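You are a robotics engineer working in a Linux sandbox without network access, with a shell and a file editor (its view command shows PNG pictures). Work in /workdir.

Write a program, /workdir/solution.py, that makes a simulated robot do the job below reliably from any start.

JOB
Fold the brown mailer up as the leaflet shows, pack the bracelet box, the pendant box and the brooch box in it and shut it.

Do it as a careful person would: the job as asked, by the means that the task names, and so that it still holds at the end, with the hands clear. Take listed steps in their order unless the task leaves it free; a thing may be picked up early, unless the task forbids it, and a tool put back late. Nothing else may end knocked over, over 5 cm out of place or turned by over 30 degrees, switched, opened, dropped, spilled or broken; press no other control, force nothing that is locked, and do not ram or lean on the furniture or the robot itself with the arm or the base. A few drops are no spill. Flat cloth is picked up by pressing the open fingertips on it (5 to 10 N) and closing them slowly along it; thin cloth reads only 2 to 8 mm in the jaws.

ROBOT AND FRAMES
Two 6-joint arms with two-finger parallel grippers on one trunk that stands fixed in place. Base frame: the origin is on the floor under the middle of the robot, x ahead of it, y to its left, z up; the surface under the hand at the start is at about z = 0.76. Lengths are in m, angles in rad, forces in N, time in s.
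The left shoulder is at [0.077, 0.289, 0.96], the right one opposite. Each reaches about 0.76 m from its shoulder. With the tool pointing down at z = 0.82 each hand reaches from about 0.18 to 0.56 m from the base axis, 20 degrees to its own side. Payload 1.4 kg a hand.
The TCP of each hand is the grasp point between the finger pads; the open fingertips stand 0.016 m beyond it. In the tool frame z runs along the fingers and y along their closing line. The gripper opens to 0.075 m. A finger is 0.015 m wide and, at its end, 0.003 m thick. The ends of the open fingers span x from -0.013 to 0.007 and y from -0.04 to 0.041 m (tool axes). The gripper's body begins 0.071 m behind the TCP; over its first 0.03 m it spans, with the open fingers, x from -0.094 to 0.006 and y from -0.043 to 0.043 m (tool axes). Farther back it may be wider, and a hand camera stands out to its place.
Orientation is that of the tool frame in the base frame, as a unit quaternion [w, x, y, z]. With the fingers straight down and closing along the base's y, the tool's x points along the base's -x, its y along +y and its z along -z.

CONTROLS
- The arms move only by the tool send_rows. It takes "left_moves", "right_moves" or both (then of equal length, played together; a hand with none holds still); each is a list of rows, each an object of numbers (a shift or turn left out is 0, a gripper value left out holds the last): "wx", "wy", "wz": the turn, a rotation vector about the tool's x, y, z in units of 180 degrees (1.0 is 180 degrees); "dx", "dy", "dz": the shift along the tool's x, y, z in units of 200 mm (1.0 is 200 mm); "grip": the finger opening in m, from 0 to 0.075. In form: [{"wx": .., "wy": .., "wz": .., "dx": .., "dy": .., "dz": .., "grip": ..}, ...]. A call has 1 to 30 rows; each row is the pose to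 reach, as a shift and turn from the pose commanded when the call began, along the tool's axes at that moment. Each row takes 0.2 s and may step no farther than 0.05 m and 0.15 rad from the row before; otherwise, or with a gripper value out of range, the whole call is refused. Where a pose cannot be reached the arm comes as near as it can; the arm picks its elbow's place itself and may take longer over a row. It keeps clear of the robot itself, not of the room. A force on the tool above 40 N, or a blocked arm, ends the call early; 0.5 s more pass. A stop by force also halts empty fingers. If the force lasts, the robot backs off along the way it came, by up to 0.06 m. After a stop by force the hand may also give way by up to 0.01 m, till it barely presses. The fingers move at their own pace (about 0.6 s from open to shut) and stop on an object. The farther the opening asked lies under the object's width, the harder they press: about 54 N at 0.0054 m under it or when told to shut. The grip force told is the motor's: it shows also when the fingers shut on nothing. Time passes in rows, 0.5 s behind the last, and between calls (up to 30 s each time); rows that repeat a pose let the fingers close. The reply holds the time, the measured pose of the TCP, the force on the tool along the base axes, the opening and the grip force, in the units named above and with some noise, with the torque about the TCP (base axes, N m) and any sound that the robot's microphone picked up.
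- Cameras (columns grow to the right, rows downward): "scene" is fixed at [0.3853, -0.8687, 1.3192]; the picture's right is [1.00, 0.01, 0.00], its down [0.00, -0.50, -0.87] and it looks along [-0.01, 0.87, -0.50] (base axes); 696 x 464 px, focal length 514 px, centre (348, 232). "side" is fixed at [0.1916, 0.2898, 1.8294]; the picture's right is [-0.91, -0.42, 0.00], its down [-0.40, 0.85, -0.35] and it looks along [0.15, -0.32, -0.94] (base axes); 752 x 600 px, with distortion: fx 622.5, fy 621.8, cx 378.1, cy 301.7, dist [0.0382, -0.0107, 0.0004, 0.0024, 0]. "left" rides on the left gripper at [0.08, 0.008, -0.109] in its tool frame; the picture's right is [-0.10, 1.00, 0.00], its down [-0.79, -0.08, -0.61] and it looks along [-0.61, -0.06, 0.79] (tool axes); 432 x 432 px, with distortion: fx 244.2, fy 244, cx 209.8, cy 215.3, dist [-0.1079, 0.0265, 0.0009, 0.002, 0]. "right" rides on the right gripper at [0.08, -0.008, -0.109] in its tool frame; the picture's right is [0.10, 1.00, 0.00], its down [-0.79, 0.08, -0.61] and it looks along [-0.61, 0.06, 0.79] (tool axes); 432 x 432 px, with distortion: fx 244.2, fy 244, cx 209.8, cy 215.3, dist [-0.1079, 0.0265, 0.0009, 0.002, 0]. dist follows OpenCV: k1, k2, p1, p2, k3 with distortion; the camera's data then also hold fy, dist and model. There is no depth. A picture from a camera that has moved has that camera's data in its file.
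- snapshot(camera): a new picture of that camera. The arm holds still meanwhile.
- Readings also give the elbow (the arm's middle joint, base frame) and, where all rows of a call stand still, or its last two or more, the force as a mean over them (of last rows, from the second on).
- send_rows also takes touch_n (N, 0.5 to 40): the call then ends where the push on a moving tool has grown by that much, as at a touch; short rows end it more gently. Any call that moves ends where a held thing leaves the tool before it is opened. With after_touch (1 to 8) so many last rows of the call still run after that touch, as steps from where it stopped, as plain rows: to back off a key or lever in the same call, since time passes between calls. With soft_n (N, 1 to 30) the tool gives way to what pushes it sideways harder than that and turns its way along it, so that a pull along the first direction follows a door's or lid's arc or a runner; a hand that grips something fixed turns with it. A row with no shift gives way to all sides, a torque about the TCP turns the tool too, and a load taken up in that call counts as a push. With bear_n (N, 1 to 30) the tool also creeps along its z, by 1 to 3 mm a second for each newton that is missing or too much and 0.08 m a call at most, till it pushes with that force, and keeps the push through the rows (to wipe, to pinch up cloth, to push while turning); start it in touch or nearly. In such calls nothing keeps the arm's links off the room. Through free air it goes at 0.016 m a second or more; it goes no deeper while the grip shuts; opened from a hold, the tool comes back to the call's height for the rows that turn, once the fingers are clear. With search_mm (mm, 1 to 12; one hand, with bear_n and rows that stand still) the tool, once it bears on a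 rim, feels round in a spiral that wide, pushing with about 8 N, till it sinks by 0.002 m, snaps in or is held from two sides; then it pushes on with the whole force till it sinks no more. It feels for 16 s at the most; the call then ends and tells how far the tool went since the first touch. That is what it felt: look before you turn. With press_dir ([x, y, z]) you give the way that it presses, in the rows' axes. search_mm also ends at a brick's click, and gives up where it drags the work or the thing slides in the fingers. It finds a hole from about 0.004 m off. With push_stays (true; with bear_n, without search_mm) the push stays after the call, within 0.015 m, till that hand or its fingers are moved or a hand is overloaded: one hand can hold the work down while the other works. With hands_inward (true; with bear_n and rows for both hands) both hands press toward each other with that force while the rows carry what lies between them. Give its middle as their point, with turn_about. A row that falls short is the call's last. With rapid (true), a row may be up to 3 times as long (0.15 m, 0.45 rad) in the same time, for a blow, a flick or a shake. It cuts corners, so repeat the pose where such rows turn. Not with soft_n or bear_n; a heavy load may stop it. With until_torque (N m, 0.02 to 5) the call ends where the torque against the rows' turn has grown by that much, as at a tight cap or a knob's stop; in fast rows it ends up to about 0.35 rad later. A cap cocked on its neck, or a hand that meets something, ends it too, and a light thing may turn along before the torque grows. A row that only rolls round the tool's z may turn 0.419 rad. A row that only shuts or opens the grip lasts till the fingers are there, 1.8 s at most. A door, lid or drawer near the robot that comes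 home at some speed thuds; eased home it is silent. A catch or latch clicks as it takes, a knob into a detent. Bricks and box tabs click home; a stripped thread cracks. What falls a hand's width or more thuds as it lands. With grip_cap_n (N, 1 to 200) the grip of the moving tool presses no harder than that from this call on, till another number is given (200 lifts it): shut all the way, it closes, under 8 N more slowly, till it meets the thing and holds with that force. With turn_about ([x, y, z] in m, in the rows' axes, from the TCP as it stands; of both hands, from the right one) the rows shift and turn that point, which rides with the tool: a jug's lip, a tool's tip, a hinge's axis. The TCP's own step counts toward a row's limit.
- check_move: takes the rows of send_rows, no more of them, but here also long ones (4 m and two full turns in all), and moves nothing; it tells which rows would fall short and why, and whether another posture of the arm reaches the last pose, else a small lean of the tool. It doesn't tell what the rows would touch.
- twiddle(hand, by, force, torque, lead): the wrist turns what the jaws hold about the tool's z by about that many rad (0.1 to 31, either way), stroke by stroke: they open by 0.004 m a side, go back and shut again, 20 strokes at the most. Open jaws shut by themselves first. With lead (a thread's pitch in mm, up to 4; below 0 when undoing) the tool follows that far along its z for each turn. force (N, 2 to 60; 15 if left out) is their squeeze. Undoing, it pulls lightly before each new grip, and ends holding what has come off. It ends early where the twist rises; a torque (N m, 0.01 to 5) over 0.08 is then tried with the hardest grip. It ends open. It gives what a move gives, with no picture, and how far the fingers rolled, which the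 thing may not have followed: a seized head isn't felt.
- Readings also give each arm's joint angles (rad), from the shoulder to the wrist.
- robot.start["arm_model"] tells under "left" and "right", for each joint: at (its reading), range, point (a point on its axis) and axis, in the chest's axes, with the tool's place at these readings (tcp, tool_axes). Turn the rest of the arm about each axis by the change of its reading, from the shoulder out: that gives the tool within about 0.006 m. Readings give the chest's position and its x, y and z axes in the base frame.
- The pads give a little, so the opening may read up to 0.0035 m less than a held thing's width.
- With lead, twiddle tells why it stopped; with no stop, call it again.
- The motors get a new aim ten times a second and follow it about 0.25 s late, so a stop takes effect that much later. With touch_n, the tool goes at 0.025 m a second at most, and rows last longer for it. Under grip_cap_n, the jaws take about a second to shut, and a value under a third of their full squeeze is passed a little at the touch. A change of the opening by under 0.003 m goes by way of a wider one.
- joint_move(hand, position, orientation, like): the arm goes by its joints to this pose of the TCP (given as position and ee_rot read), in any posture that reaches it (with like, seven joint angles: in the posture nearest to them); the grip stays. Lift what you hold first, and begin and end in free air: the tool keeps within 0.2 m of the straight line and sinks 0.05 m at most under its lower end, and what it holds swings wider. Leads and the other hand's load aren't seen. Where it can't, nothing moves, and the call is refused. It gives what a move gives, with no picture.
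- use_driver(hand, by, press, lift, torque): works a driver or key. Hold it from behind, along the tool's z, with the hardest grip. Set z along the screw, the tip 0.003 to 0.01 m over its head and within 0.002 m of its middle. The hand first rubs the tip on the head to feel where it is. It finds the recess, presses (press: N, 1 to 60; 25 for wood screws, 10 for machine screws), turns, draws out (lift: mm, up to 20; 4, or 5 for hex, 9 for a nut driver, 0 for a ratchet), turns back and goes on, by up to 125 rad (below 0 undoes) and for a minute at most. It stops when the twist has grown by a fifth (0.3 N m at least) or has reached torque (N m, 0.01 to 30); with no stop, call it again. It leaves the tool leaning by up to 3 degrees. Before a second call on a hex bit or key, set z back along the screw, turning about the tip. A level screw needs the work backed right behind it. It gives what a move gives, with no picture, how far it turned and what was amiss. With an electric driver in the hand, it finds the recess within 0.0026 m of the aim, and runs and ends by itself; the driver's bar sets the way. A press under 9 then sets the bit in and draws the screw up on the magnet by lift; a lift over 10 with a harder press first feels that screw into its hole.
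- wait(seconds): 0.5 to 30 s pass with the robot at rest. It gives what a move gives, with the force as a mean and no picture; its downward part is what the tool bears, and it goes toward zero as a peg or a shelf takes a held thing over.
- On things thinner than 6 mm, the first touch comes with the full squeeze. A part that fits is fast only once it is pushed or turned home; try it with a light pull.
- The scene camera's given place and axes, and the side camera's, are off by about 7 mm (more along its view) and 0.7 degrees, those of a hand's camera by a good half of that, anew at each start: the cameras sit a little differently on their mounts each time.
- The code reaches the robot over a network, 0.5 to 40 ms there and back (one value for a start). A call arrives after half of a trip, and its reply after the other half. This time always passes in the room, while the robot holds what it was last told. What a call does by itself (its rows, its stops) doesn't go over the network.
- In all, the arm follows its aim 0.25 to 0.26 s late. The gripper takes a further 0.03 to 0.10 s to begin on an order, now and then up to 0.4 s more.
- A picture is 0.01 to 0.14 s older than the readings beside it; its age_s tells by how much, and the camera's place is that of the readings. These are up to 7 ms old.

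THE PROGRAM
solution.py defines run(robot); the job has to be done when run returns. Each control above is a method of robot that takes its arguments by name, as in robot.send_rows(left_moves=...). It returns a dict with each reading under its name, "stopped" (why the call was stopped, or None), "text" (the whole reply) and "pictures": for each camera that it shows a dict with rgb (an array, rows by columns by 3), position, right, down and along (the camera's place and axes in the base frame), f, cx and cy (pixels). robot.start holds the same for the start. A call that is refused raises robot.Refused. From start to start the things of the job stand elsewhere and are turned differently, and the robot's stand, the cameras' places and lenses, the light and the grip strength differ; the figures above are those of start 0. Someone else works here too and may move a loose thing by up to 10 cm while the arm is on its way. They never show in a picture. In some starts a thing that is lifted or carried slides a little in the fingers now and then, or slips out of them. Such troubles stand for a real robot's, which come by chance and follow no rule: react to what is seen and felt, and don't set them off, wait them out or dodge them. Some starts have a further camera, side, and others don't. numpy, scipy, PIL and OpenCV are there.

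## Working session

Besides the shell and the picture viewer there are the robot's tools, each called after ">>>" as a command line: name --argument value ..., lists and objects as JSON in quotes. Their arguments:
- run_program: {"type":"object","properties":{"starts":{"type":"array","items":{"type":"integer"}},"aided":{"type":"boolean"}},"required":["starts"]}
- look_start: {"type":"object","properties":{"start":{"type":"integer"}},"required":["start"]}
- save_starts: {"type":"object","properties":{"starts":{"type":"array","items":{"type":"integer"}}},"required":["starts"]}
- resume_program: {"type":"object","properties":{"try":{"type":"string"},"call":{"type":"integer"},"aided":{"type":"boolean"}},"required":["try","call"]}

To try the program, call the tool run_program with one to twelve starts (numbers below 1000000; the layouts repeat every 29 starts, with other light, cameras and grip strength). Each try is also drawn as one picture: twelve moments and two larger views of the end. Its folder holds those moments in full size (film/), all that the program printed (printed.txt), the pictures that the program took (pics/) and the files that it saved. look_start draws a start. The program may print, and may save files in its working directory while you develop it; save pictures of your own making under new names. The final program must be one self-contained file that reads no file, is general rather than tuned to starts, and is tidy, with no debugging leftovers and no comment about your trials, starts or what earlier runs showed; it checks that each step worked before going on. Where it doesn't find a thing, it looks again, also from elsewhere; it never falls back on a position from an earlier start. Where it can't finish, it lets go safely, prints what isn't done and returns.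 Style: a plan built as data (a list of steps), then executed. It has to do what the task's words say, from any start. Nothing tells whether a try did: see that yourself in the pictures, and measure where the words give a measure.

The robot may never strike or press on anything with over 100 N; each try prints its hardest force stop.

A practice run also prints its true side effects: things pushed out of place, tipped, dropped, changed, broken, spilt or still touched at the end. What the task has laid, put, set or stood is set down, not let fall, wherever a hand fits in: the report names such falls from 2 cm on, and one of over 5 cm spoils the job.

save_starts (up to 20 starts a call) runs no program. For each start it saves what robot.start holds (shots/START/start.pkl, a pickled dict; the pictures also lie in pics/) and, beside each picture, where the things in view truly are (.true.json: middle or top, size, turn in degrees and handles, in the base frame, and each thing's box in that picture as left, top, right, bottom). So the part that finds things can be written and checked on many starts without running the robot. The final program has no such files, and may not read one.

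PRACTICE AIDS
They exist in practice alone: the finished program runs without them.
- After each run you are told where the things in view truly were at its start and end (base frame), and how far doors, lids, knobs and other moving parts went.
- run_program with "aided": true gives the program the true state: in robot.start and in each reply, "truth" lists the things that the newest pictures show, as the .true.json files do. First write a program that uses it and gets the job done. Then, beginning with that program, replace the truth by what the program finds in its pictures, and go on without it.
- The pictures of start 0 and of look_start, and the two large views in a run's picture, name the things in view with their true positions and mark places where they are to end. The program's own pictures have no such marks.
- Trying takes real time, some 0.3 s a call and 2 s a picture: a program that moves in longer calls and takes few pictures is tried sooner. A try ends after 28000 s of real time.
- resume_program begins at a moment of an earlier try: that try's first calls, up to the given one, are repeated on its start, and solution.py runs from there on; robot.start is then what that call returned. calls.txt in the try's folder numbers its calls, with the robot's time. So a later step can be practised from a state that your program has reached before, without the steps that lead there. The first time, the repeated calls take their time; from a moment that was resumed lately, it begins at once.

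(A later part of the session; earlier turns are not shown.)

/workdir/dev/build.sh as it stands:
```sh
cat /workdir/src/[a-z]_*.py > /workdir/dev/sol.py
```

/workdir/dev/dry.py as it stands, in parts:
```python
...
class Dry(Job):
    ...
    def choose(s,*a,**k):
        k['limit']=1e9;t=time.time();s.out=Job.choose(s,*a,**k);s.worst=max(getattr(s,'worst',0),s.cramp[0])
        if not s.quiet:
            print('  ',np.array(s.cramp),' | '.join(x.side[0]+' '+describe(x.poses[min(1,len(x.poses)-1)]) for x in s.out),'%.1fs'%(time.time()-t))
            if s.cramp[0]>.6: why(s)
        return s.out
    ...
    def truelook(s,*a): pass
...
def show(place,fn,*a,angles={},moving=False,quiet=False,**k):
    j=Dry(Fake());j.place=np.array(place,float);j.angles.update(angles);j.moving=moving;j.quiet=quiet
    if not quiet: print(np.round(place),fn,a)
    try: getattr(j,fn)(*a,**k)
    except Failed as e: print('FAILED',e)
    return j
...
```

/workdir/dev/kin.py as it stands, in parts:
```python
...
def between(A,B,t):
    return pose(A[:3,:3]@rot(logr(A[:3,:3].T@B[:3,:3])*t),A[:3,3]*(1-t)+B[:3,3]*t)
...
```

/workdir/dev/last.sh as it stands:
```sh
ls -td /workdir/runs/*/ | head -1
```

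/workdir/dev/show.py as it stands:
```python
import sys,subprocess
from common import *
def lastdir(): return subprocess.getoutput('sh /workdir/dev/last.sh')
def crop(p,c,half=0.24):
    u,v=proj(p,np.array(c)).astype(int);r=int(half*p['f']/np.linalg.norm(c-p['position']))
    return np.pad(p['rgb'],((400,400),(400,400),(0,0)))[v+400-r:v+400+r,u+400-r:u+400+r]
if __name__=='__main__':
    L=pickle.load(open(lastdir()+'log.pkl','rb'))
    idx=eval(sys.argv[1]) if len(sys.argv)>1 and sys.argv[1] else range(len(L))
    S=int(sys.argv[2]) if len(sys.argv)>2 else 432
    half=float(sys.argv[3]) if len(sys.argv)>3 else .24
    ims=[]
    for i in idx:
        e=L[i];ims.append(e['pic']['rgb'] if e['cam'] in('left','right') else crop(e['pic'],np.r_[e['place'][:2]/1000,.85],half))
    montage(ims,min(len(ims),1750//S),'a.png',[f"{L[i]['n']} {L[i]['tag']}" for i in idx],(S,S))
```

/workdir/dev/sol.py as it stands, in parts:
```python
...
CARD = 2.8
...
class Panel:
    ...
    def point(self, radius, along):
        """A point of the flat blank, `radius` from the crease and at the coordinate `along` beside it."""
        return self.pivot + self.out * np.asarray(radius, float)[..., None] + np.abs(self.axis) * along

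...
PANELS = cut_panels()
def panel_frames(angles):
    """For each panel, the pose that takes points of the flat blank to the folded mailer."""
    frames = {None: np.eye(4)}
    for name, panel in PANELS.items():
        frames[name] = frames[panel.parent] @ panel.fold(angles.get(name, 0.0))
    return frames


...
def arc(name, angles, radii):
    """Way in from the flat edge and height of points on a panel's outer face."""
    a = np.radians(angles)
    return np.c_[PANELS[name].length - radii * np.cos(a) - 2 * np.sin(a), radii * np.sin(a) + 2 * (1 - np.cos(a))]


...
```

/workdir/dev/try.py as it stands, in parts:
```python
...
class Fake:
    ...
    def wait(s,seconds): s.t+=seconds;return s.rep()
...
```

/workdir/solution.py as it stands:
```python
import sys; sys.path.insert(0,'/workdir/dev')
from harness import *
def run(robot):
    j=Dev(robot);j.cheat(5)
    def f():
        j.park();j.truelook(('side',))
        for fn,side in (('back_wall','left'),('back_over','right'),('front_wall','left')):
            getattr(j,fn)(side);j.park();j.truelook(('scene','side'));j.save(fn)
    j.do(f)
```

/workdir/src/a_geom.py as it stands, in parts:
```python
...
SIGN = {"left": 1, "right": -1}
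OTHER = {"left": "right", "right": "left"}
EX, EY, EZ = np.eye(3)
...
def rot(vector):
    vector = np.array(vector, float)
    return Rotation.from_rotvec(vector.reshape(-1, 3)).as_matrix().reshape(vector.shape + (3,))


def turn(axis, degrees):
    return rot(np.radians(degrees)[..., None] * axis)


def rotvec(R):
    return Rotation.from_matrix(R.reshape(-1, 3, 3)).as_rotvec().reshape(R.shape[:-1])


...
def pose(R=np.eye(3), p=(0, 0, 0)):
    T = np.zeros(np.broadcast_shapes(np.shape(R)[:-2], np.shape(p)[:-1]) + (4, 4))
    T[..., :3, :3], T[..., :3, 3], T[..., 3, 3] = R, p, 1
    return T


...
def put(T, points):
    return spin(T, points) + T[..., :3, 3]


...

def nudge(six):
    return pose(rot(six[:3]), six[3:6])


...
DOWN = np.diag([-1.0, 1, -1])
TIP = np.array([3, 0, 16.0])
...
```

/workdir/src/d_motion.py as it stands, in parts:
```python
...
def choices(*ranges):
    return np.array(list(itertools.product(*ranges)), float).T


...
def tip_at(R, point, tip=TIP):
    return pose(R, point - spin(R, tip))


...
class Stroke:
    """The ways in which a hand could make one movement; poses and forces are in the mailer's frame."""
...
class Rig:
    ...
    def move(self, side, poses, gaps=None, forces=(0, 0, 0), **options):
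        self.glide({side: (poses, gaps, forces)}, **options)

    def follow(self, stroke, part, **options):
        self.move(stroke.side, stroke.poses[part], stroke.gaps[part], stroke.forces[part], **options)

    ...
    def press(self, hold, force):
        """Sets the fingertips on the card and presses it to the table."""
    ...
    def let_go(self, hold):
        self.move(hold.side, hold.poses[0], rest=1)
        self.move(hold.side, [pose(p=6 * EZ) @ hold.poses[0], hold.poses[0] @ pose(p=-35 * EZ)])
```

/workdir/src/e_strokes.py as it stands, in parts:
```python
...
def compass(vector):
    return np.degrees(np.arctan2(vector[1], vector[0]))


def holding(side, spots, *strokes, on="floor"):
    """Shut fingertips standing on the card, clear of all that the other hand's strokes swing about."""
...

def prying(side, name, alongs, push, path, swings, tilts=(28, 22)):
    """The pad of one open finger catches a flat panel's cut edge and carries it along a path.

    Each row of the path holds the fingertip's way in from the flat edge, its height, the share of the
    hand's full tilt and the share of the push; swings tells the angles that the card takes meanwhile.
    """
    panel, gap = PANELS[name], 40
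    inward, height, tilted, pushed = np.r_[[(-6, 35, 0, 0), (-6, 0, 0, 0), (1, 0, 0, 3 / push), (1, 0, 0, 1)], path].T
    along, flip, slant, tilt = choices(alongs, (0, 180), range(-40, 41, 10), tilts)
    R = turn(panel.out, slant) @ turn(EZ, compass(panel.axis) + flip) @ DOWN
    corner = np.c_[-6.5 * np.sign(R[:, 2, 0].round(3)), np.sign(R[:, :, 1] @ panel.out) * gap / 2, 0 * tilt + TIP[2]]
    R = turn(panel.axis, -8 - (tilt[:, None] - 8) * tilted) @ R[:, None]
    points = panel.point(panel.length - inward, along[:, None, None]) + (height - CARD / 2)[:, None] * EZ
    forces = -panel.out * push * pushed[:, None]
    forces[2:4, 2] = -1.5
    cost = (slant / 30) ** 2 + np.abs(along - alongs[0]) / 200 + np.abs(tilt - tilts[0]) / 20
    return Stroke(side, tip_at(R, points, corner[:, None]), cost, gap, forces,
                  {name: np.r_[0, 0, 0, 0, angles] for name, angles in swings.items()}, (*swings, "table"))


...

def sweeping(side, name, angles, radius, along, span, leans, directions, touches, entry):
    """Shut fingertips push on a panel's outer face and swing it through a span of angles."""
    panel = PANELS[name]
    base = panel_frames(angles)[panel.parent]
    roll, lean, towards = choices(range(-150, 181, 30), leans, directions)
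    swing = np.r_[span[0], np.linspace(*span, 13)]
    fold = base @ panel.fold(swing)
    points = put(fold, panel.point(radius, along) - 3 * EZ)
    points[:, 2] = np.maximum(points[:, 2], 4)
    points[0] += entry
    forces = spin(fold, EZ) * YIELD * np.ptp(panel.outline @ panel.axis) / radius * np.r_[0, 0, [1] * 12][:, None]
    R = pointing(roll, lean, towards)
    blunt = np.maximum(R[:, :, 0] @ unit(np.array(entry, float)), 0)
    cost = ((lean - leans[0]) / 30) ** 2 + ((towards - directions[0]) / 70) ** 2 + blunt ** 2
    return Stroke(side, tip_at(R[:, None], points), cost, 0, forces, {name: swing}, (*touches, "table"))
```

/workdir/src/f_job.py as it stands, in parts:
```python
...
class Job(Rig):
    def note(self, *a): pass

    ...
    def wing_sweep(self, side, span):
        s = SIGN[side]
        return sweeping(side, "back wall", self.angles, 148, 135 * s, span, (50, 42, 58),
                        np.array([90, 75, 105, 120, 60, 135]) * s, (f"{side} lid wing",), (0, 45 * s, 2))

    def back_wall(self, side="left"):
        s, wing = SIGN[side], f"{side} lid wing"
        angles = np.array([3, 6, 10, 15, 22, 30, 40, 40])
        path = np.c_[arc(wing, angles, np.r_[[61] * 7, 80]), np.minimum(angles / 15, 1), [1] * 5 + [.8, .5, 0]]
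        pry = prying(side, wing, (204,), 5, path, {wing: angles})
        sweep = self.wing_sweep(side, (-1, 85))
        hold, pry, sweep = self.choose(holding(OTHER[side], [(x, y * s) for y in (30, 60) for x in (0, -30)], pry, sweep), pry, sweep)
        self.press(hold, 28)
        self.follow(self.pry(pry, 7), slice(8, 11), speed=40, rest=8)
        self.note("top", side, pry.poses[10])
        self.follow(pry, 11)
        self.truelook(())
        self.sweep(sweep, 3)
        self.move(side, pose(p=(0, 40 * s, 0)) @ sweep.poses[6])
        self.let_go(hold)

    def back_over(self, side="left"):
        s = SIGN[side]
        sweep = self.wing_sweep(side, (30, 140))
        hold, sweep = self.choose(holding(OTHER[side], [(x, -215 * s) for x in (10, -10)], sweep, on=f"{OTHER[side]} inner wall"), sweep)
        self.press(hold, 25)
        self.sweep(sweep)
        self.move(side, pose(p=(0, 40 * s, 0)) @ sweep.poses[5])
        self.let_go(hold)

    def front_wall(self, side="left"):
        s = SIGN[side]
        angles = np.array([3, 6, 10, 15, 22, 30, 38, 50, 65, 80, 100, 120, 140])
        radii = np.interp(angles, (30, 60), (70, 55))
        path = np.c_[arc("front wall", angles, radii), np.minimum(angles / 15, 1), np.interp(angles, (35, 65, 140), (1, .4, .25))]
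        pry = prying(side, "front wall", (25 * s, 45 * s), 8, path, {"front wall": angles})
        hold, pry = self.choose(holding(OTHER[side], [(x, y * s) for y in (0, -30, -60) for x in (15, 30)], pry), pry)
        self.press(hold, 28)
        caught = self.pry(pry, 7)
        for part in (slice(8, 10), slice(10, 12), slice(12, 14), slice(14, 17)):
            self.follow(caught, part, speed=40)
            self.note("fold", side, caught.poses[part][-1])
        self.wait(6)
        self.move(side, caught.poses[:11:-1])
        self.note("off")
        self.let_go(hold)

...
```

```bash
cd /workdir; cat $(sh dev/last.sh)out.txt; cd dev; python3 show.py "range(1,len(L))" 290
```

```text
3 look
  plan 0.00 0.72 r r135 l15 t-140 @[ 0 30  3] | l r1 l21 t159 @[207 145   4] | l r-30 l50 t120 @[214 135   4]
16 nick l tip[206 133 8] F[0 -4 1] lag[-0.8 -5.1 -1.5] llw=3.3
23 push l tip[207 133 3] F[0 -4 -3] lag[-0.3 -4.9 0.8] llw=1.4
24 pry l tip[207 135 24] F[1 -4 1] lag[-0.1 -3.8 -0.9] bw=1.9 llw=9.5
25 top l tip[206 131 44] F[-2 -4 1] lag[-1.6 4 -6.5] bw=4.2 l=1.1 llw=22.0
26 look bw=0.1 l=-0.1 llw=5.9
28 in l tip[216 152 2] F[2 -8 -5] lag[1.4 16.7 -2.4] off[-0.4 -0.4 -0.6]
29 half l tip[189 135 83] F[-1 0 1] lag[-0.7 0.4 -0.9] off[-0.6 -0.8 -1.1]
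31 top l tip[78 135 147] F[-1 0 0] lag[-3.9 -0.4 -1.3] off[-0.6 -0.8 -1.1]
32 back l tip[190 135 86] F[1 0 -1] lag[0.7 -0.4 2.2] off[-0.6 -0.8 -1.1]
39 look
== state 39 back_wall clock 67 real 118
  plan 0.00 0.00 l r-0 l0 t-180 @[ 10 215   3] | r r-60 l50 t-90 @[ 196 -135   73]
49 in r tip[197 -135 76] F[1 1 0] lag[1 -0.4 3]
50 half r tip[102 -135 146] F[-1 0 0] lag[-3.8 -0.1 1.6]
52 top r tip[-47 -137 97] F[0 0 0] lag[-2.4 -2.3 -1.7]
53 back r tip[106 -136 144] F[1 0 -1] lag[0 -1.4 -0.4]
60 look
== state 60 back_over clock 108 real 201
  plan 0.00 0.56 r r45 l28 t-80 @[15  0  4] | l r90 l8 t-180 @[-123   42    3]
76 nick l tip[-115 43 8] F[6 1 2] lag[1.9 1 -0.6] fw=3.8
82 push l tip[-113 44 3] F[9 -1 -3] lag[3.9 1.6 1] fw=0.7
83 pry l tip[-112 44 25] F[6 -1 2] lag[3.7 1.8 0.9] fw=15.1
84 fold l tip[-105 44 44] F[9 0 0] lag[4.3 2 2.1] fw=30.7
85 fold l tip[-99 44 50] F[11 0 -2] lag[-10.8 1.7 -2.8] fw=39.3
86 fold l tip[-70 42 58] F[5 0 -3] lag[-10.7 0.4 -4.5] fw=66.4
87 fold l tip[-11 42 44] F[5 -1 -4] lag[-3.6 0 -1.5] rfe=-2.2 fw=136.0 lfe=-2.2
89 off rfe=-1.1 fw=79.4 lfe=-1.1
95 look
== state 95 front_wall clock 165 real 322
```

```bash
cd /workdir; python3 - <<'E'
p='src/f_job.py';s=open(p).read()
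s=s.replace('''        angles = np.array([3, 6, 10, 15, 22, 30, 40, 40])
        path = np.c_[arc(wing, angles, np.r_[[61] * 7, 80]), np.minimum(angles / 15, 1), [1] * 5 + [.8, .5, 0]]
''','''        angles = np.array([2, 5, 9, 14, 22, 32, 44, 44])
        path = np.c_[arc(wing, angles, np.r_[[61] * 7, 85]) * (1, 1.4), np.minimum(angles / 14, 1), [1] * 6 + [.8, 0]]
''').replace("135 * s, span","125 * s, span").replace("(0, 45 * s, 2)","(0, 55 * s, 2)").replace("(0, 40 * s, 0)","(0, 55 * s, 0)")
s=s.replace("100, 120, 140])","100, 122, 146])").replace("(30, 60), (70, 55)","(38, 72), (70, 55)").replace("(35, 65, 140), (1, .4, .25)","(35, 65, 140), (1, .5, .35)")
open(p,'w').write(s)
E
sh dev/build.sh; python3 dev/try.py | tail -1
```

```text
 robot time 139
```

>>> run_program --starts '[5]' --aided true

```text
start 5: the program ran to its end; ended at 172 s after 99 calls; force stops 0; side effects: none; picture: runs/030_start5/film.png
truly, at the start (base frame, m): brown mailer middle [0.383, 0.129, 0.761], turned -98.0 degrees; bracelet box middle [0.332, -0.202, 0.769], turned 156.0 degrees; brown mailer inside top [0.387, 0.128, 0.763], turned -98.0 degrees; pendant box middle [0.534, -0.173, 0.769], turned -10.0 degrees; brooch box middle [0.64, -0.115, 0.769], turned -15.0 degrees; brown mailer right front ear middle [0.264, 0.009, 0.761], turned to -0.0 degrees (shut 90.0, open 0.0); brown mailer front wall middle [0.282, 0.143, 0.761], turned to 0.0 degrees (shut 90.0, open 0.0); brown mailer right outer wall middle [0.363, -0.014, 0.761], turned to 0.0 degrees (shut 90.0, open 0.0); brown mailer right wall top middle [0.357, -0.052, 0.761], turned to 0.0 degrees (shut 90.0, open 0.0); brown mailer right inner wall middle [0.352, -0.09, 0.761],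 turned to 0.0 degrees (shut 90.0, open 0.0); brown mailer left front ear middle [0.302, 0.277, 0.761], turned to -0.0 degrees (shut 90.0, open 0.0); brown mailer right back ear middle [0.464, -0.019, 0.761], turned to 0.0 degrees (shut 90.0, open 0.0); brown mailer back wall middle [0.484, 0.115, 0.761], turned to -0.0 degrees (shut 90.0, open 0.0); brown mailer left outer wall middle [0.403, 0.272, 0.761], turned to 0.0 degrees (shut 90.0, open 0.0); brown mailer left wall top middle [0.408, 0.31, 0.761], turned to 0.0 degrees (shut 90.0, open 0.0); brown mailer left back ear middle [0.501, 0.249, 0.761], turned to 0.0 degrees (shut 90.0, open 0.0)
truly, at the end (base frame, m): brown mailer middle [0.381, 0.127, 0.761], turned -101.0 degrees; bracelet box middle [0.332, -0.202, 0.769], turned 156.0 degrees; brown mailer inside top [0.384, 0.127, 0.763], turned -101.0 degrees; pendant box middle [0.534, -0.173, 0.769], turned -10.0 degrees; brooch box middle [0.64, -0.115, 0.769], turned -15.0 degrees; brown mailer left front ear middle [0.335, 0.273, 0.795], turned to -0.8 degrees (shut 90.0, open 0.0); brown mailer left inner wall middle [0.422, 0.345, 0.762], turned to 0.3 degrees (shut 90.0, open 0.0); brown mailer right inner wall middle [0.34, -0.09, 0.762], turned to -0.0 degrees (shut 90.0, open 0.0); brown mailer left wall top middle [0.414, 0.307, 0.762], turned to -0.3 degrees (shut 90.0, open 0.0); brown mailer left outer wall middle [0.407, 0.269, 0.762], turned to 0.0 degrees (shut 90.0, open 0.0); brown mailer right wall top middle [0.347, -0.052, 0.762], turned to -0.1 degrees (shut 90.0, open 0.0); brown mailer right front ear middle [0.285, 0.008, 0.795], turned to -0.8 degrees (shut 90.0, open 0.0); brown mailer front wall middle [0.311, 0.141, 0.796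], turned to 82.3 degrees (shut 90.0, open 0.0); brown mailer right outer wall middle [0.354, -0.014, 0.762], turned to 0.0 degrees (shut 90.0, open 0.0); glue gun trigger middle [0.501, -0.444, 0.813], turned to -0.0 degrees (shut 0.0, open 20.0); glue gun middle [0.483, -0.425, 0.816], turned 98.0 degrees
truly, parts that move: brown mailer right front ear turns from 90 (shut) to 0 (open) degrees: -0 at the start, -11.9 to -0 on the way, -0.8 at the end; brown mailer front wall turns from 90 (shut) to 0 (open) degrees: 0 at the start, 0 to 140.8 on the way, 82.3 at the end; brown mailer right outer wall turns from 90 (shut) to 0 (open) degrees: 0 at the start, 0 to 0.3 on the way, 0 at the end; brown mailer right wall top turns from 90 (shut) to 0 (open) degrees: 0 at the start, -0.1 to 0 on the way, -0.1 at the end; brown mailer right inner wall turns from 90 (shut) to 0 (open) degrees: 0 at the start, 0 to 0 on the way, -0 at the end; brown mailer left front ear turns from 90 (shut) to 0 (open) degrees: -0 at the start, -11.9 to -0 on the way, -0.8 at the end; brown mailer right back ear turns from 90 (shut) to 0 (open) degrees: 0 at the start, 0 to 0.2 on the way, 0.2 at the end; brown mailer back wall turns from 90 (shut) to 0 (open) degrees: -0 at the start, -0 to 2.9 on the way, 0 at the end
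```

```bash
cd /workdir; cat $(sh dev/last.sh)out.txt; cd dev; python3 show.py "range(1,len(L))" 290
```

```text
3 look
  plan 0.00 1.02 r r135 l15 t-140 @[ 0 30  3] | l r1 l21 t159 @[207 145   4] | l r-30 l50 t120 @[214 125   4]
21 nick l tip[207 134 7] F[-2 -4 0] lag[-0.4 -4.2 -1.8] llw=2.3
27 push l tip[207 133 3] F[2 -5 -5] lag[-0.6 -4.7 0.1] llw=1.2
28 pry l tip[206 134 28] F[-1 -3 1] lag[-1 -4.6 -0.6] bw=2.9 llw=11.1
29 top l tip[204 111 71] F[2 0 0] lag[-3.5 -12.3 2.1] bw=0.0 llw=16.9
30 look
32 in l tip[218 143 2] F[ 2 -10 -6] lag[3.5 18.1 -2.5] llw=15.5 off[-1.4 -1.3 -1.6]
33 half l tip[188 125 82] F[-1 -1 0] lag[-1.5 0 -1] llw=18.2 off[-2.7 -2 -2.5]
35 top l tip[80 125 146] F[-1 0 0] lag[-2.7 -0.3 -2.3] off[-2.7 -2 -2.5]
36 back l tip[189 124 85] F[2 1 0] lag[-1.1 -0.8 1.3] off[-2.7 -2 -2.5]
43 look
== state 43 back_wall clock 73 real 149
  plan 0.00 0.00 l r-0 l0 t-180 @[ 10 215   3] | r r-60 l50 t-90 @[ 196 -125   73]
52 in r tip[194 -125 74] F[1 0 0] lag[-2.2 0.2 1]
53 half r tip[103 -124 144] F[-1 0 0] lag[-2.6 1.3 0.3]
55 top r tip[-47 -125 97] F[0 0 0] lag[-2.4 -0.2 -1.9]
56 back r tip[105 -125 146] F[1 1 0] lag[-1 -0.4 1.4]
63 look
== state 63 back_over clock 113 real 219
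  plan 0.00 0.56 r r45 l28 t-80 @[15  0  4] | l r90 l8 t-180 @[-123   42    3]
80 nick l tip[-114 43 7] F[4 -1 0] lag[2.1 1.2 -0.5] fw=3.1
86 push l tip[-113 42 3] F[8 0 0] lag[3.6 0.3 1.1] fw=0.7
87 pry l tip[-113 43 26] F[7 -1 3] lag[3.4 1 0.7] fw=14.9
88 fold l tip[-106 43 43] F[7 -1 2] lag[3.5 0.9 1.4] fw=30.3
89 fold l tip[-90 42 58] F[7 -2 -2] lag[0.7 0 1.2] fw=50.3
90 fold l tip[-62 41 61] F[5 0 -1] lag[-2.9 -0.6 -1.5] fw=73.9
91 fold l tip[-5 41 43] F[6 -2 -8] lag[-2 -0.9 2.2] rfe=-8.9 fw=140.1 lfe=-8.9
93 off rfe=-0.8 fw=82.3 lfe=-0.8
99 look
== state 99 front_wall clock 172 real 328
```

```bash
cd /workdir; python3 - <<'E'
p='src/a_geom.py';s=open(p).read()
s=s.replace('''def nudge(six):''','''def between(first, last, share):
    """Tool axes part of the way from the first to the last."""
    return first @ rot(rotvec(np.swapaxes(first, -1, -2) @ last) * np.asarray(share)[..., None])


def nudge(six):''')
open(p,'w').write(s)
p='src/e_strokes.py';s=open(p).read()
a=s.index('def prying');b=s.index('def arc')
s=s[:a]+'''def facing(name, flip, tilt, slant=0.0, yaw=0.0):
    """Tool axes with the fingers closing across a flat panel's edge and the wrist tilted outwards."""
    panel = PANELS[name]
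    return (turn(EZ, yaw) @ turn(panel.axis, -np.asarray(tilt)) @ turn(panel.out, slant)
            @ turn(EZ, compass(panel.axis) + flip) @ DOWN)


def prying(side, name, along, flip, slant, axes, points, pushes, swings, cost):
    """The pad of one open finger catches a flat panel's cut edge; then its corner goes through the points."""
    panel, gap = PANELS[name], 40
    first = facing(name, flip, 8, slant)
    corner = np.c_[-6.5 * np.sign(first[:, 2, 0].round(3)), np.sign(first[:, :, 1] @ panel.out) * gap / 2, 0 * flip + TIP[2]]
    edge = panel.point(panel.length + np.array([6, 6, -1, -1]), along) + np.outer([35, 0, 0, 0], EZ) - CARD / 2 * EZ
    forces = -np.outer(np.r_[0, 0, 3, pushes[0], pushes], panel.out)
    forces[2:4, 2] = -1.5
    poses = tip_at(np.concatenate([np.repeat(first[:, None], 4, 1), axes], 1), np.r_[edge, points], corner[:, None])
    return Stroke(side, poses, cost + (slant / 30) ** 2, gap, forces,
                  {name: np.r_[0, 0, 0, 0, angles] for name, angles in swings.items()}, (name, "table"))


def on_face(name, swings, radii, along, proud=CARD / 2):
    """Points on a panel's outer face while the card swings."""
    return put(panel_frames(swings)[name], PANELS[name].point(radii, along) - np.multiply.outer(proud, EZ))


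def front_raising(side):
    """Pries the front wall up and folds it far enough over to spring back upright."""
    name = "front wall"
    angles = np.array([3, 6, 10, 15, 22, 30, 38, 50, 65, 80, 100, 122, 145])
    flip, slant, tilt = choices((0, 180), range(-40, 41, 10), (28, 22))
    axes = between(facing(name, flip, 8, slant)[:, None], facing(name, flip, tilt, slant)[:, None], np.minimum(angles / 15, 1))
    points = on_face(name, {name: angles}, np.interp(angles, (38, 72), (70, 55)), 40 * SIGN[side])
    pushes = np.interp(angles, (35, 65, 140), (8, 4, 2.5))
    return prying(side, name, 40 * SIGN[side], flip, slant, axes, points, pushes, {name: angles}, (28 - tilt) / 20)


def back_raising(side):
    """Pries a lid wing off the table, slides the finger under it and swings lid and back wall upright."""
    s, name, along = SIGN[side], f"{side} lid wing", 222
    wing, lid, wall, radii, pushes, tilted = np.array([
        (2, 0, 0, 61, 4.5, .05), (5, 0, 1, 61, 4.5, .15), (8, 0, 2, 61, 4, .3), (10, 0, 3, 61, 3.5, .45),
        (11, 1, 4, 61, 3, .75), (11, 1, 5, 61, 3, 1), (18, 2, 5, 42, 2, 1), (16, 6, 15, 40, 0, 1),
        *[(12, 7, wall, 38, 0, 1) for wall in (30, 45, 58, 70, 82)]]).T
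    flip, slant, tilt, yaw, roll = choices((0, 180), range(-40, 41, 10), (68, 62), range(-15, 46, 15), (.45, .7, 1))
    axes = between(facing(name, flip, 8, slant)[:, None], facing(name, flip, tilt, 0, s * yaw)[:, None], tilted)
    axes = axes @ turn(EZ, s * roll[:, None] * np.maximum(wall - 5, 0))
    swings = {name: wing, "lid": lid, "back wall": wall}
    cost = (68 - tilt) / 20 + (yaw / 50) ** 2
    return prying(side, name, along, flip, slant, axes, on_face(name, swings, radii, along), pushes, swings, cost)


'''+s[s.index('def sweeping'):]
open(p,'w').write(s)
p='src/f_job.py';s=open(p).read()
a=s.index('    def back_wall');b=s.index('    def back_over')
s=s[:a]+'''    def back_wall(self, side="left"):
        s = SIGN[side]
        pry = back_raising(side)
        hold, pry = self.choose(holding(OTHER[side], [(x, y * s) for y in (20, -10) for x in (0, -30)], pry), pry)
        self.press(hold, 28)
        caught = self.pry(pry, 7)
        for part in (slice(8, 10), slice(10, 11), slice(11, 12), slice(12, 14), slice(14, 17)):
            self.follow(caught, part, speed=40)
            self.note("fold", side, caught.poses[part][-1])
        self.wait(3)
        self.move(side, caught.poses[:11:-1])
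        self.move(side, caught.poses[12] @ pose(p=-45 * EZ))
        self.note("off")
        self.truelook(())
        self.let_go(hold)

'''+s[b:]
a=s.index('        angles = np.array([3, 6, 10, 15, 22, 30, 38');b=s.index('        hold, pry = self.choose(holding(OTHER[side], [(x, y * s) for y in (0, -30, -60)')
s=s[:a]+"        pry = front_raising(side)\n"+s[b:]
open(p,'w').write(s)
E
sh dev/build.sh; python3 dev/try.py; cd dev; python3 -c "
from dry import *
for pl in ((383,129,-8),(300,60,-20),(400,200,25),(400,50,-15),(330,220,0)): show(pl,'back_wall')"
```

```text
  plan 0.00 1.30 r r-45 l15 t-160 @[ 0 20  3] | l r1 l21 t159 @[225 145   4]
== state 32 back_wall clock 52 real 1
  plan 0.00 0.00 l r-0 l0 t-180 @[ 10 215   3] | r r-60 l50 t-90 @[ 196 -125   73]
== state 50 back_over clock 89 real 2
  plan 0.00 0.46 r r45 l28 t-80 @[15  0  4] | l r90 l8 t-180 @[-123   37    3]
== state 77 front_wall clock 134 real 2
 robot time 134
[383 129  -8] back_wall ()
   [0.   1.41] r r180 l15 t-160 @[ 0 20  3] | l r2 l31 t166 @[225 145   5] 0.9s
[300  60 -20] back_wall ()
   [0.   0.85] r r135 l15 t160 @[ 0 20  3] | l r1 l21 t159 @[225 145   4] 0.9s
[400 200  25] back_wall ()
   [0.   0.35] r r135 l15 t-160 @[-30  20   3] | l r1 l13 t142 @[225 145   3] 0.9s
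[400  50 -15] back_wall ()
   [0.   2.63] r r-45 l15 t180 @[ 0 20  3] | l r3 l41 t171 @[225 145   5] 0.9s
[330 220   0] back_wall ()
   [0.   0.62] r r-45 l15 t-100 @[-30  20   3] | l r1 l13 t142 @[225 145   3] 0.9s
```

```bash
cd /workdir; sed -i 's/self.wing_sweep(side, (30, 140))/self.wing_sweep(side, (self.angles["back wall"] - 18, 148))/' src/f_job.py; sh dev/build.sh
```

```text
(no output)
```

>>> run_program --starts '[5]' --aided true

```text
start 5: the program ran to its end; ended at 162 s after 92 calls; force stops 0; side effects: none; picture: runs/031_start5/film.png
truly, at the start (base frame, m): brown mailer middle [0.383, 0.129, 0.761], turned -98.0 degrees; bracelet box middle [0.332, -0.202, 0.769], turned 156.0 degrees; brown mailer inside top [0.387, 0.128, 0.763], turned -98.0 degrees; pendant box middle [0.534, -0.173, 0.769], turned -10.0 degrees; brooch box middle [0.64, -0.115, 0.769], turned -15.0 degrees; brown mailer right front ear middle [0.264, 0.009, 0.761], turned to -0.0 degrees (shut 90.0, open 0.0); brown mailer front wall middle [0.282, 0.143, 0.761], turned to 0.0 degrees (shut 90.0, open 0.0); brown mailer right outer wall middle [0.363, -0.014, 0.761], turned to 0.0 degrees (shut 90.0, open 0.0); brown mailer right wall top middle [0.357, -0.052, 0.761], turned to 0.0 degrees (shut 90.0, open 0.0); brown mailer right inner wall middle [0.352, -0.09, 0.761], turned to 0.0 degrees (shut 90.0, open 0.0); brown mailer left front ear middle [0.302, 0.277, 0.761], turned to -0.0 degrees (shut 90.0, open 0.0); brown mailer right back ear middle [0.464, -0.019, 0.761], turned to 0.0 degrees (shut 90.0, open 0.0); brown mailer back wall middle [0.484, 0.115, 0.761], turned to -0.0 degrees (shut 90.0, open 0.0); brown mailer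 left outer wall middle [0.403, 0.272, 0.761], turned to 0.0 degrees (shut 90.0, open 0.0); brown mailer left wall top middle [0.408, 0.31, 0.761], turned to 0.0 degrees (shut 90.0, open 0.0); brown mailer left back ear middle [0.501, 0.249, 0.761], turned to 0.0 degrees (shut 90.0, open 0.0)
truly, at the end (base frame, m): brown mailer middle [0.384, 0.128, 0.761], turned -98.0 degrees; bracelet box middle [0.332, -0.202, 0.769], turned 156.0 degrees; brown mailer inside top [0.388, 0.128, 0.763], turned -98.0 degrees; pendant box middle [0.534, -0.173, 0.769], turned -10.0 degrees; brooch box middle [0.645, -0.106, 0.769], turned -16.0 degrees; brown mailer left front ear middle [0.333, 0.272, 0.795], turned to -0.9 degrees (shut 90.0, open 0.0); brown mailer left inner wall middle [0.416, 0.347, 0.762], turned to 0.3 degrees (shut 90.0, open 0.0); brown mailer left wall top middle [0.41, 0.309, 0.762], turned to -0.3 degrees (shut 90.0, open 0.0); brown mailer right inner wall middle [0.351, -0.09, 0.762], turned to -0.0 degrees (shut 90.0, open 0.0); brown mailer left outer wall middle [0.405, 0.271, 0.762], turned to 0.0 degrees (shut 90.0, open 0.0); brown mailer right wall top middle [0.357, -0.052, 0.762], turned to -0.0 degrees (shut 90.0, open 0.0); brown mailer right front ear middle [0.293, 0.005, 0.795], turned to -0.9 degrees (shut 90.0, open 0.0); brown mailer front wall middle [0.313, 0.139, 0.796], turned to 82.6 degrees (shut 90.0, open 0.0); brown mailer right outer wall middle [0.363, -0.014, 0.762], turned to 0.0 degrees (shut 90.0, open 0.0); glue gun trigger middle [0.501, -0.444, 0.813], turned to -0.0 degrees (shut 0.0, open 20.0); glue gun middle [0.483, -0.425, 0.816], turned 98.0 degrees
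truly, parts that move: brown mailer right front ear turns from 90 (shut) to 0 (open) degrees: -0 at the start, -12.9 to -0 on the way, -0.9 at the end; brown mailer front wall turns from 90 (shut) to 0 (open) degrees: 0 at the start, 0 to 141.3 on the way, 82.6 at the end; brown mailer right outer wall turns from 90 (shut) to 0 (open) degrees: 0 at the start, 0 to 0.2 on the way, 0 at the end; brown mailer right wall top turns from 90 (shut) to 0 (open) degrees: 0 at the start, 0 to 0 on the way, -0 at the end; brown mailer right inner wall turns from 90 (shut) to 0 (open) degrees: 0 at the start, 0 to 0 on the way, -0 at the end; brown mailer left front ear turns from 90 (shut) to 0 (open) degrees: -0 at the start, -12.9 to -0 on the way, -0.9 at the end; brown mailer right back ear turns from 90 (shut) to 0 (open) degrees: 0 at the start, 0 to 0 on the way, -0 at the end; brown mailer back wall turns from 90 (shut) to 0 (open) degrees: -0 at the start, -0 to 10.5 on the way, 0.4 at the end
```

```bash
cd /workdir; cat $(sh dev/last.sh)out.txt; cd dev; python3 show.py "range(1,len(L))" 290
```

```text
3 look
  plan 0.00 1.30 r r-45 l15 t-160 @[ 0 20  3] | l r1 l21 t159 @[225 145   4]
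18 nick l tip[225 133 8] F[-4 -4 0] lag[0 -4.6 -1.9] llw=2.8
23 push l tip[223 133 3] F[2 -3 -1] lag[-2 -4.8 -0.2] llw=0.6
24 pry l tip[226 139 28] F[-2 -3 1] lag[-1.8 -3.5 -3.1] bw=2.6 llw=6.6 l=1.0
25 fold l tip[225 151 41] F[2 0 1] lag[-2.7 -2.9 -3.5] bw=4.8 llw=8.0 l=2.2
26 fold l tip[227 138 41] F[-2 -5 1] lag[-0.8 4.1 -7] llw=12.8
27 fold l tip[217 134 70] F[-2 -2 2] lag[0.7 4 -7.5] bw=10.5 llw=24.0 l=5.0
28 fold l tip[162 122 136] F[0 0 0] lag[0.9 0.3 -2] bw=0.6 llw=15.4 e7
29 fold l tip[60 118 165] F[-2 -1 0] lag[-0.4 -0.6 1.6]
32 off l=-0.7
32 look
38 look
== state 38 back_wall clock 63 real 104
  plan 0.00 0.05 l r-0 l0 t-180 @[ 10 215   3] | r r-30 l50 t-105 @[ 207 -125    4]
47 in r tip[208 -124 5] F[2 1 -1] lag[1.4 0.8 1.4]
48 half r tip[157 -122 116] F[-1 0 0] lag[-3.7 3.3 1.1]
50 top r tip[-60 -125 78] F[0 0 0] lag[-3 -0.3 -4.3]
51 back r tip[162 -125 116] F[2 0 0] lag[0.9 0.2 0.8]
58 look
== state 58 back_over clock 106 real 169
  plan 0.00 0.46 r r45 l28 t-80 @[15  0  4] | l r90 l8 t-180 @[-123   37    3]
73 nick l tip[-114 38 8] F[5 0 2] lag[2.5 0.9 0.6] fw=4.4
79 push l tip[-112 38 3] F[8 -1 -4] lag[4.4 1 1.2] fw=0.7
80 pry l tip[-112 38 27] F[6 0 3] lag[4 1.4 1.9] fw=15.7
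81 fold l tip[-105 39 44] F[8 1 1] lag[4 1.7 1.9] fw=30.4 off[1.1 -0.1 -0.2]
82 fold l tip[-92 39 56] F[8 0 -1] lag[-1.8 1.7 -0.7] fw=46.7 off[1.1 -0.1 -0.1]
83 fold l tip[-65 38 60] F[5 0 -1] lag[-6 0.8 -2.1] fw=70.3 off[1.2 -0.2 -0.1]
84 fold l tip[-6 37 41] F[ 8 -2 -11] lag[-2.3 -0.2 0.9] rfe=-10.1 fw=140.8 lfe=-10.1 off[1.1 -0.1 -0.1]
86 off rfe=-0.9 fw=82.6 lfe=-0.9 off[1.1 -0.2 -0.2]
92 look
== state 92 front_wall clock 162 real 260
```

```bash
cd /workdir; ls; wc -l src/*.py dev/*.py; cat solution.py; cat dev/build.sh; cat dev/last.sh
```

```text
dev
pics
runs
shots
solution.py
src
start0
tmp
   196 src/a_geom.py
    86 src/b_card.py
   319 src/d_motion.py
    90 src/e_strokes.py
   100 src/f_job.py
    34 dev/calfit.py
    36 dev/calfit2.py
    45 dev/common.py
    49 dev/dry.py
    33 dev/exp1.py
    35 dev/fitcol.py
    60 dev/flat0.py
    65 dev/harness.py
    71 dev/kin.py
    14 dev/maps.py
    16 dev/mkcal.py
   167 dev/rig0.py
    15 dev/show.py
   791 dev/sol.py
    30 dev/tips.py
    29 dev/try.py
  2281 total
import sys; sys.path.insert(0,'/workdir/dev')
from harness import *
def run(robot):
    j=Dev(robot);j.cheat(5)
    def f():
        j.park();j.truelook(('side',))
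        for fn,side in (('back_wall','left'),('back_over','right'),('front_wall','left')):
            getattr(j,fn)(side);j.park();j.truelook(('scene','side'));j.save(fn)
    j.do(f)
cat /workdir/src/[a-z]_*.py > /workdir/dev/sol.py
ls -td /workdir/runs/*/ | head -1
```

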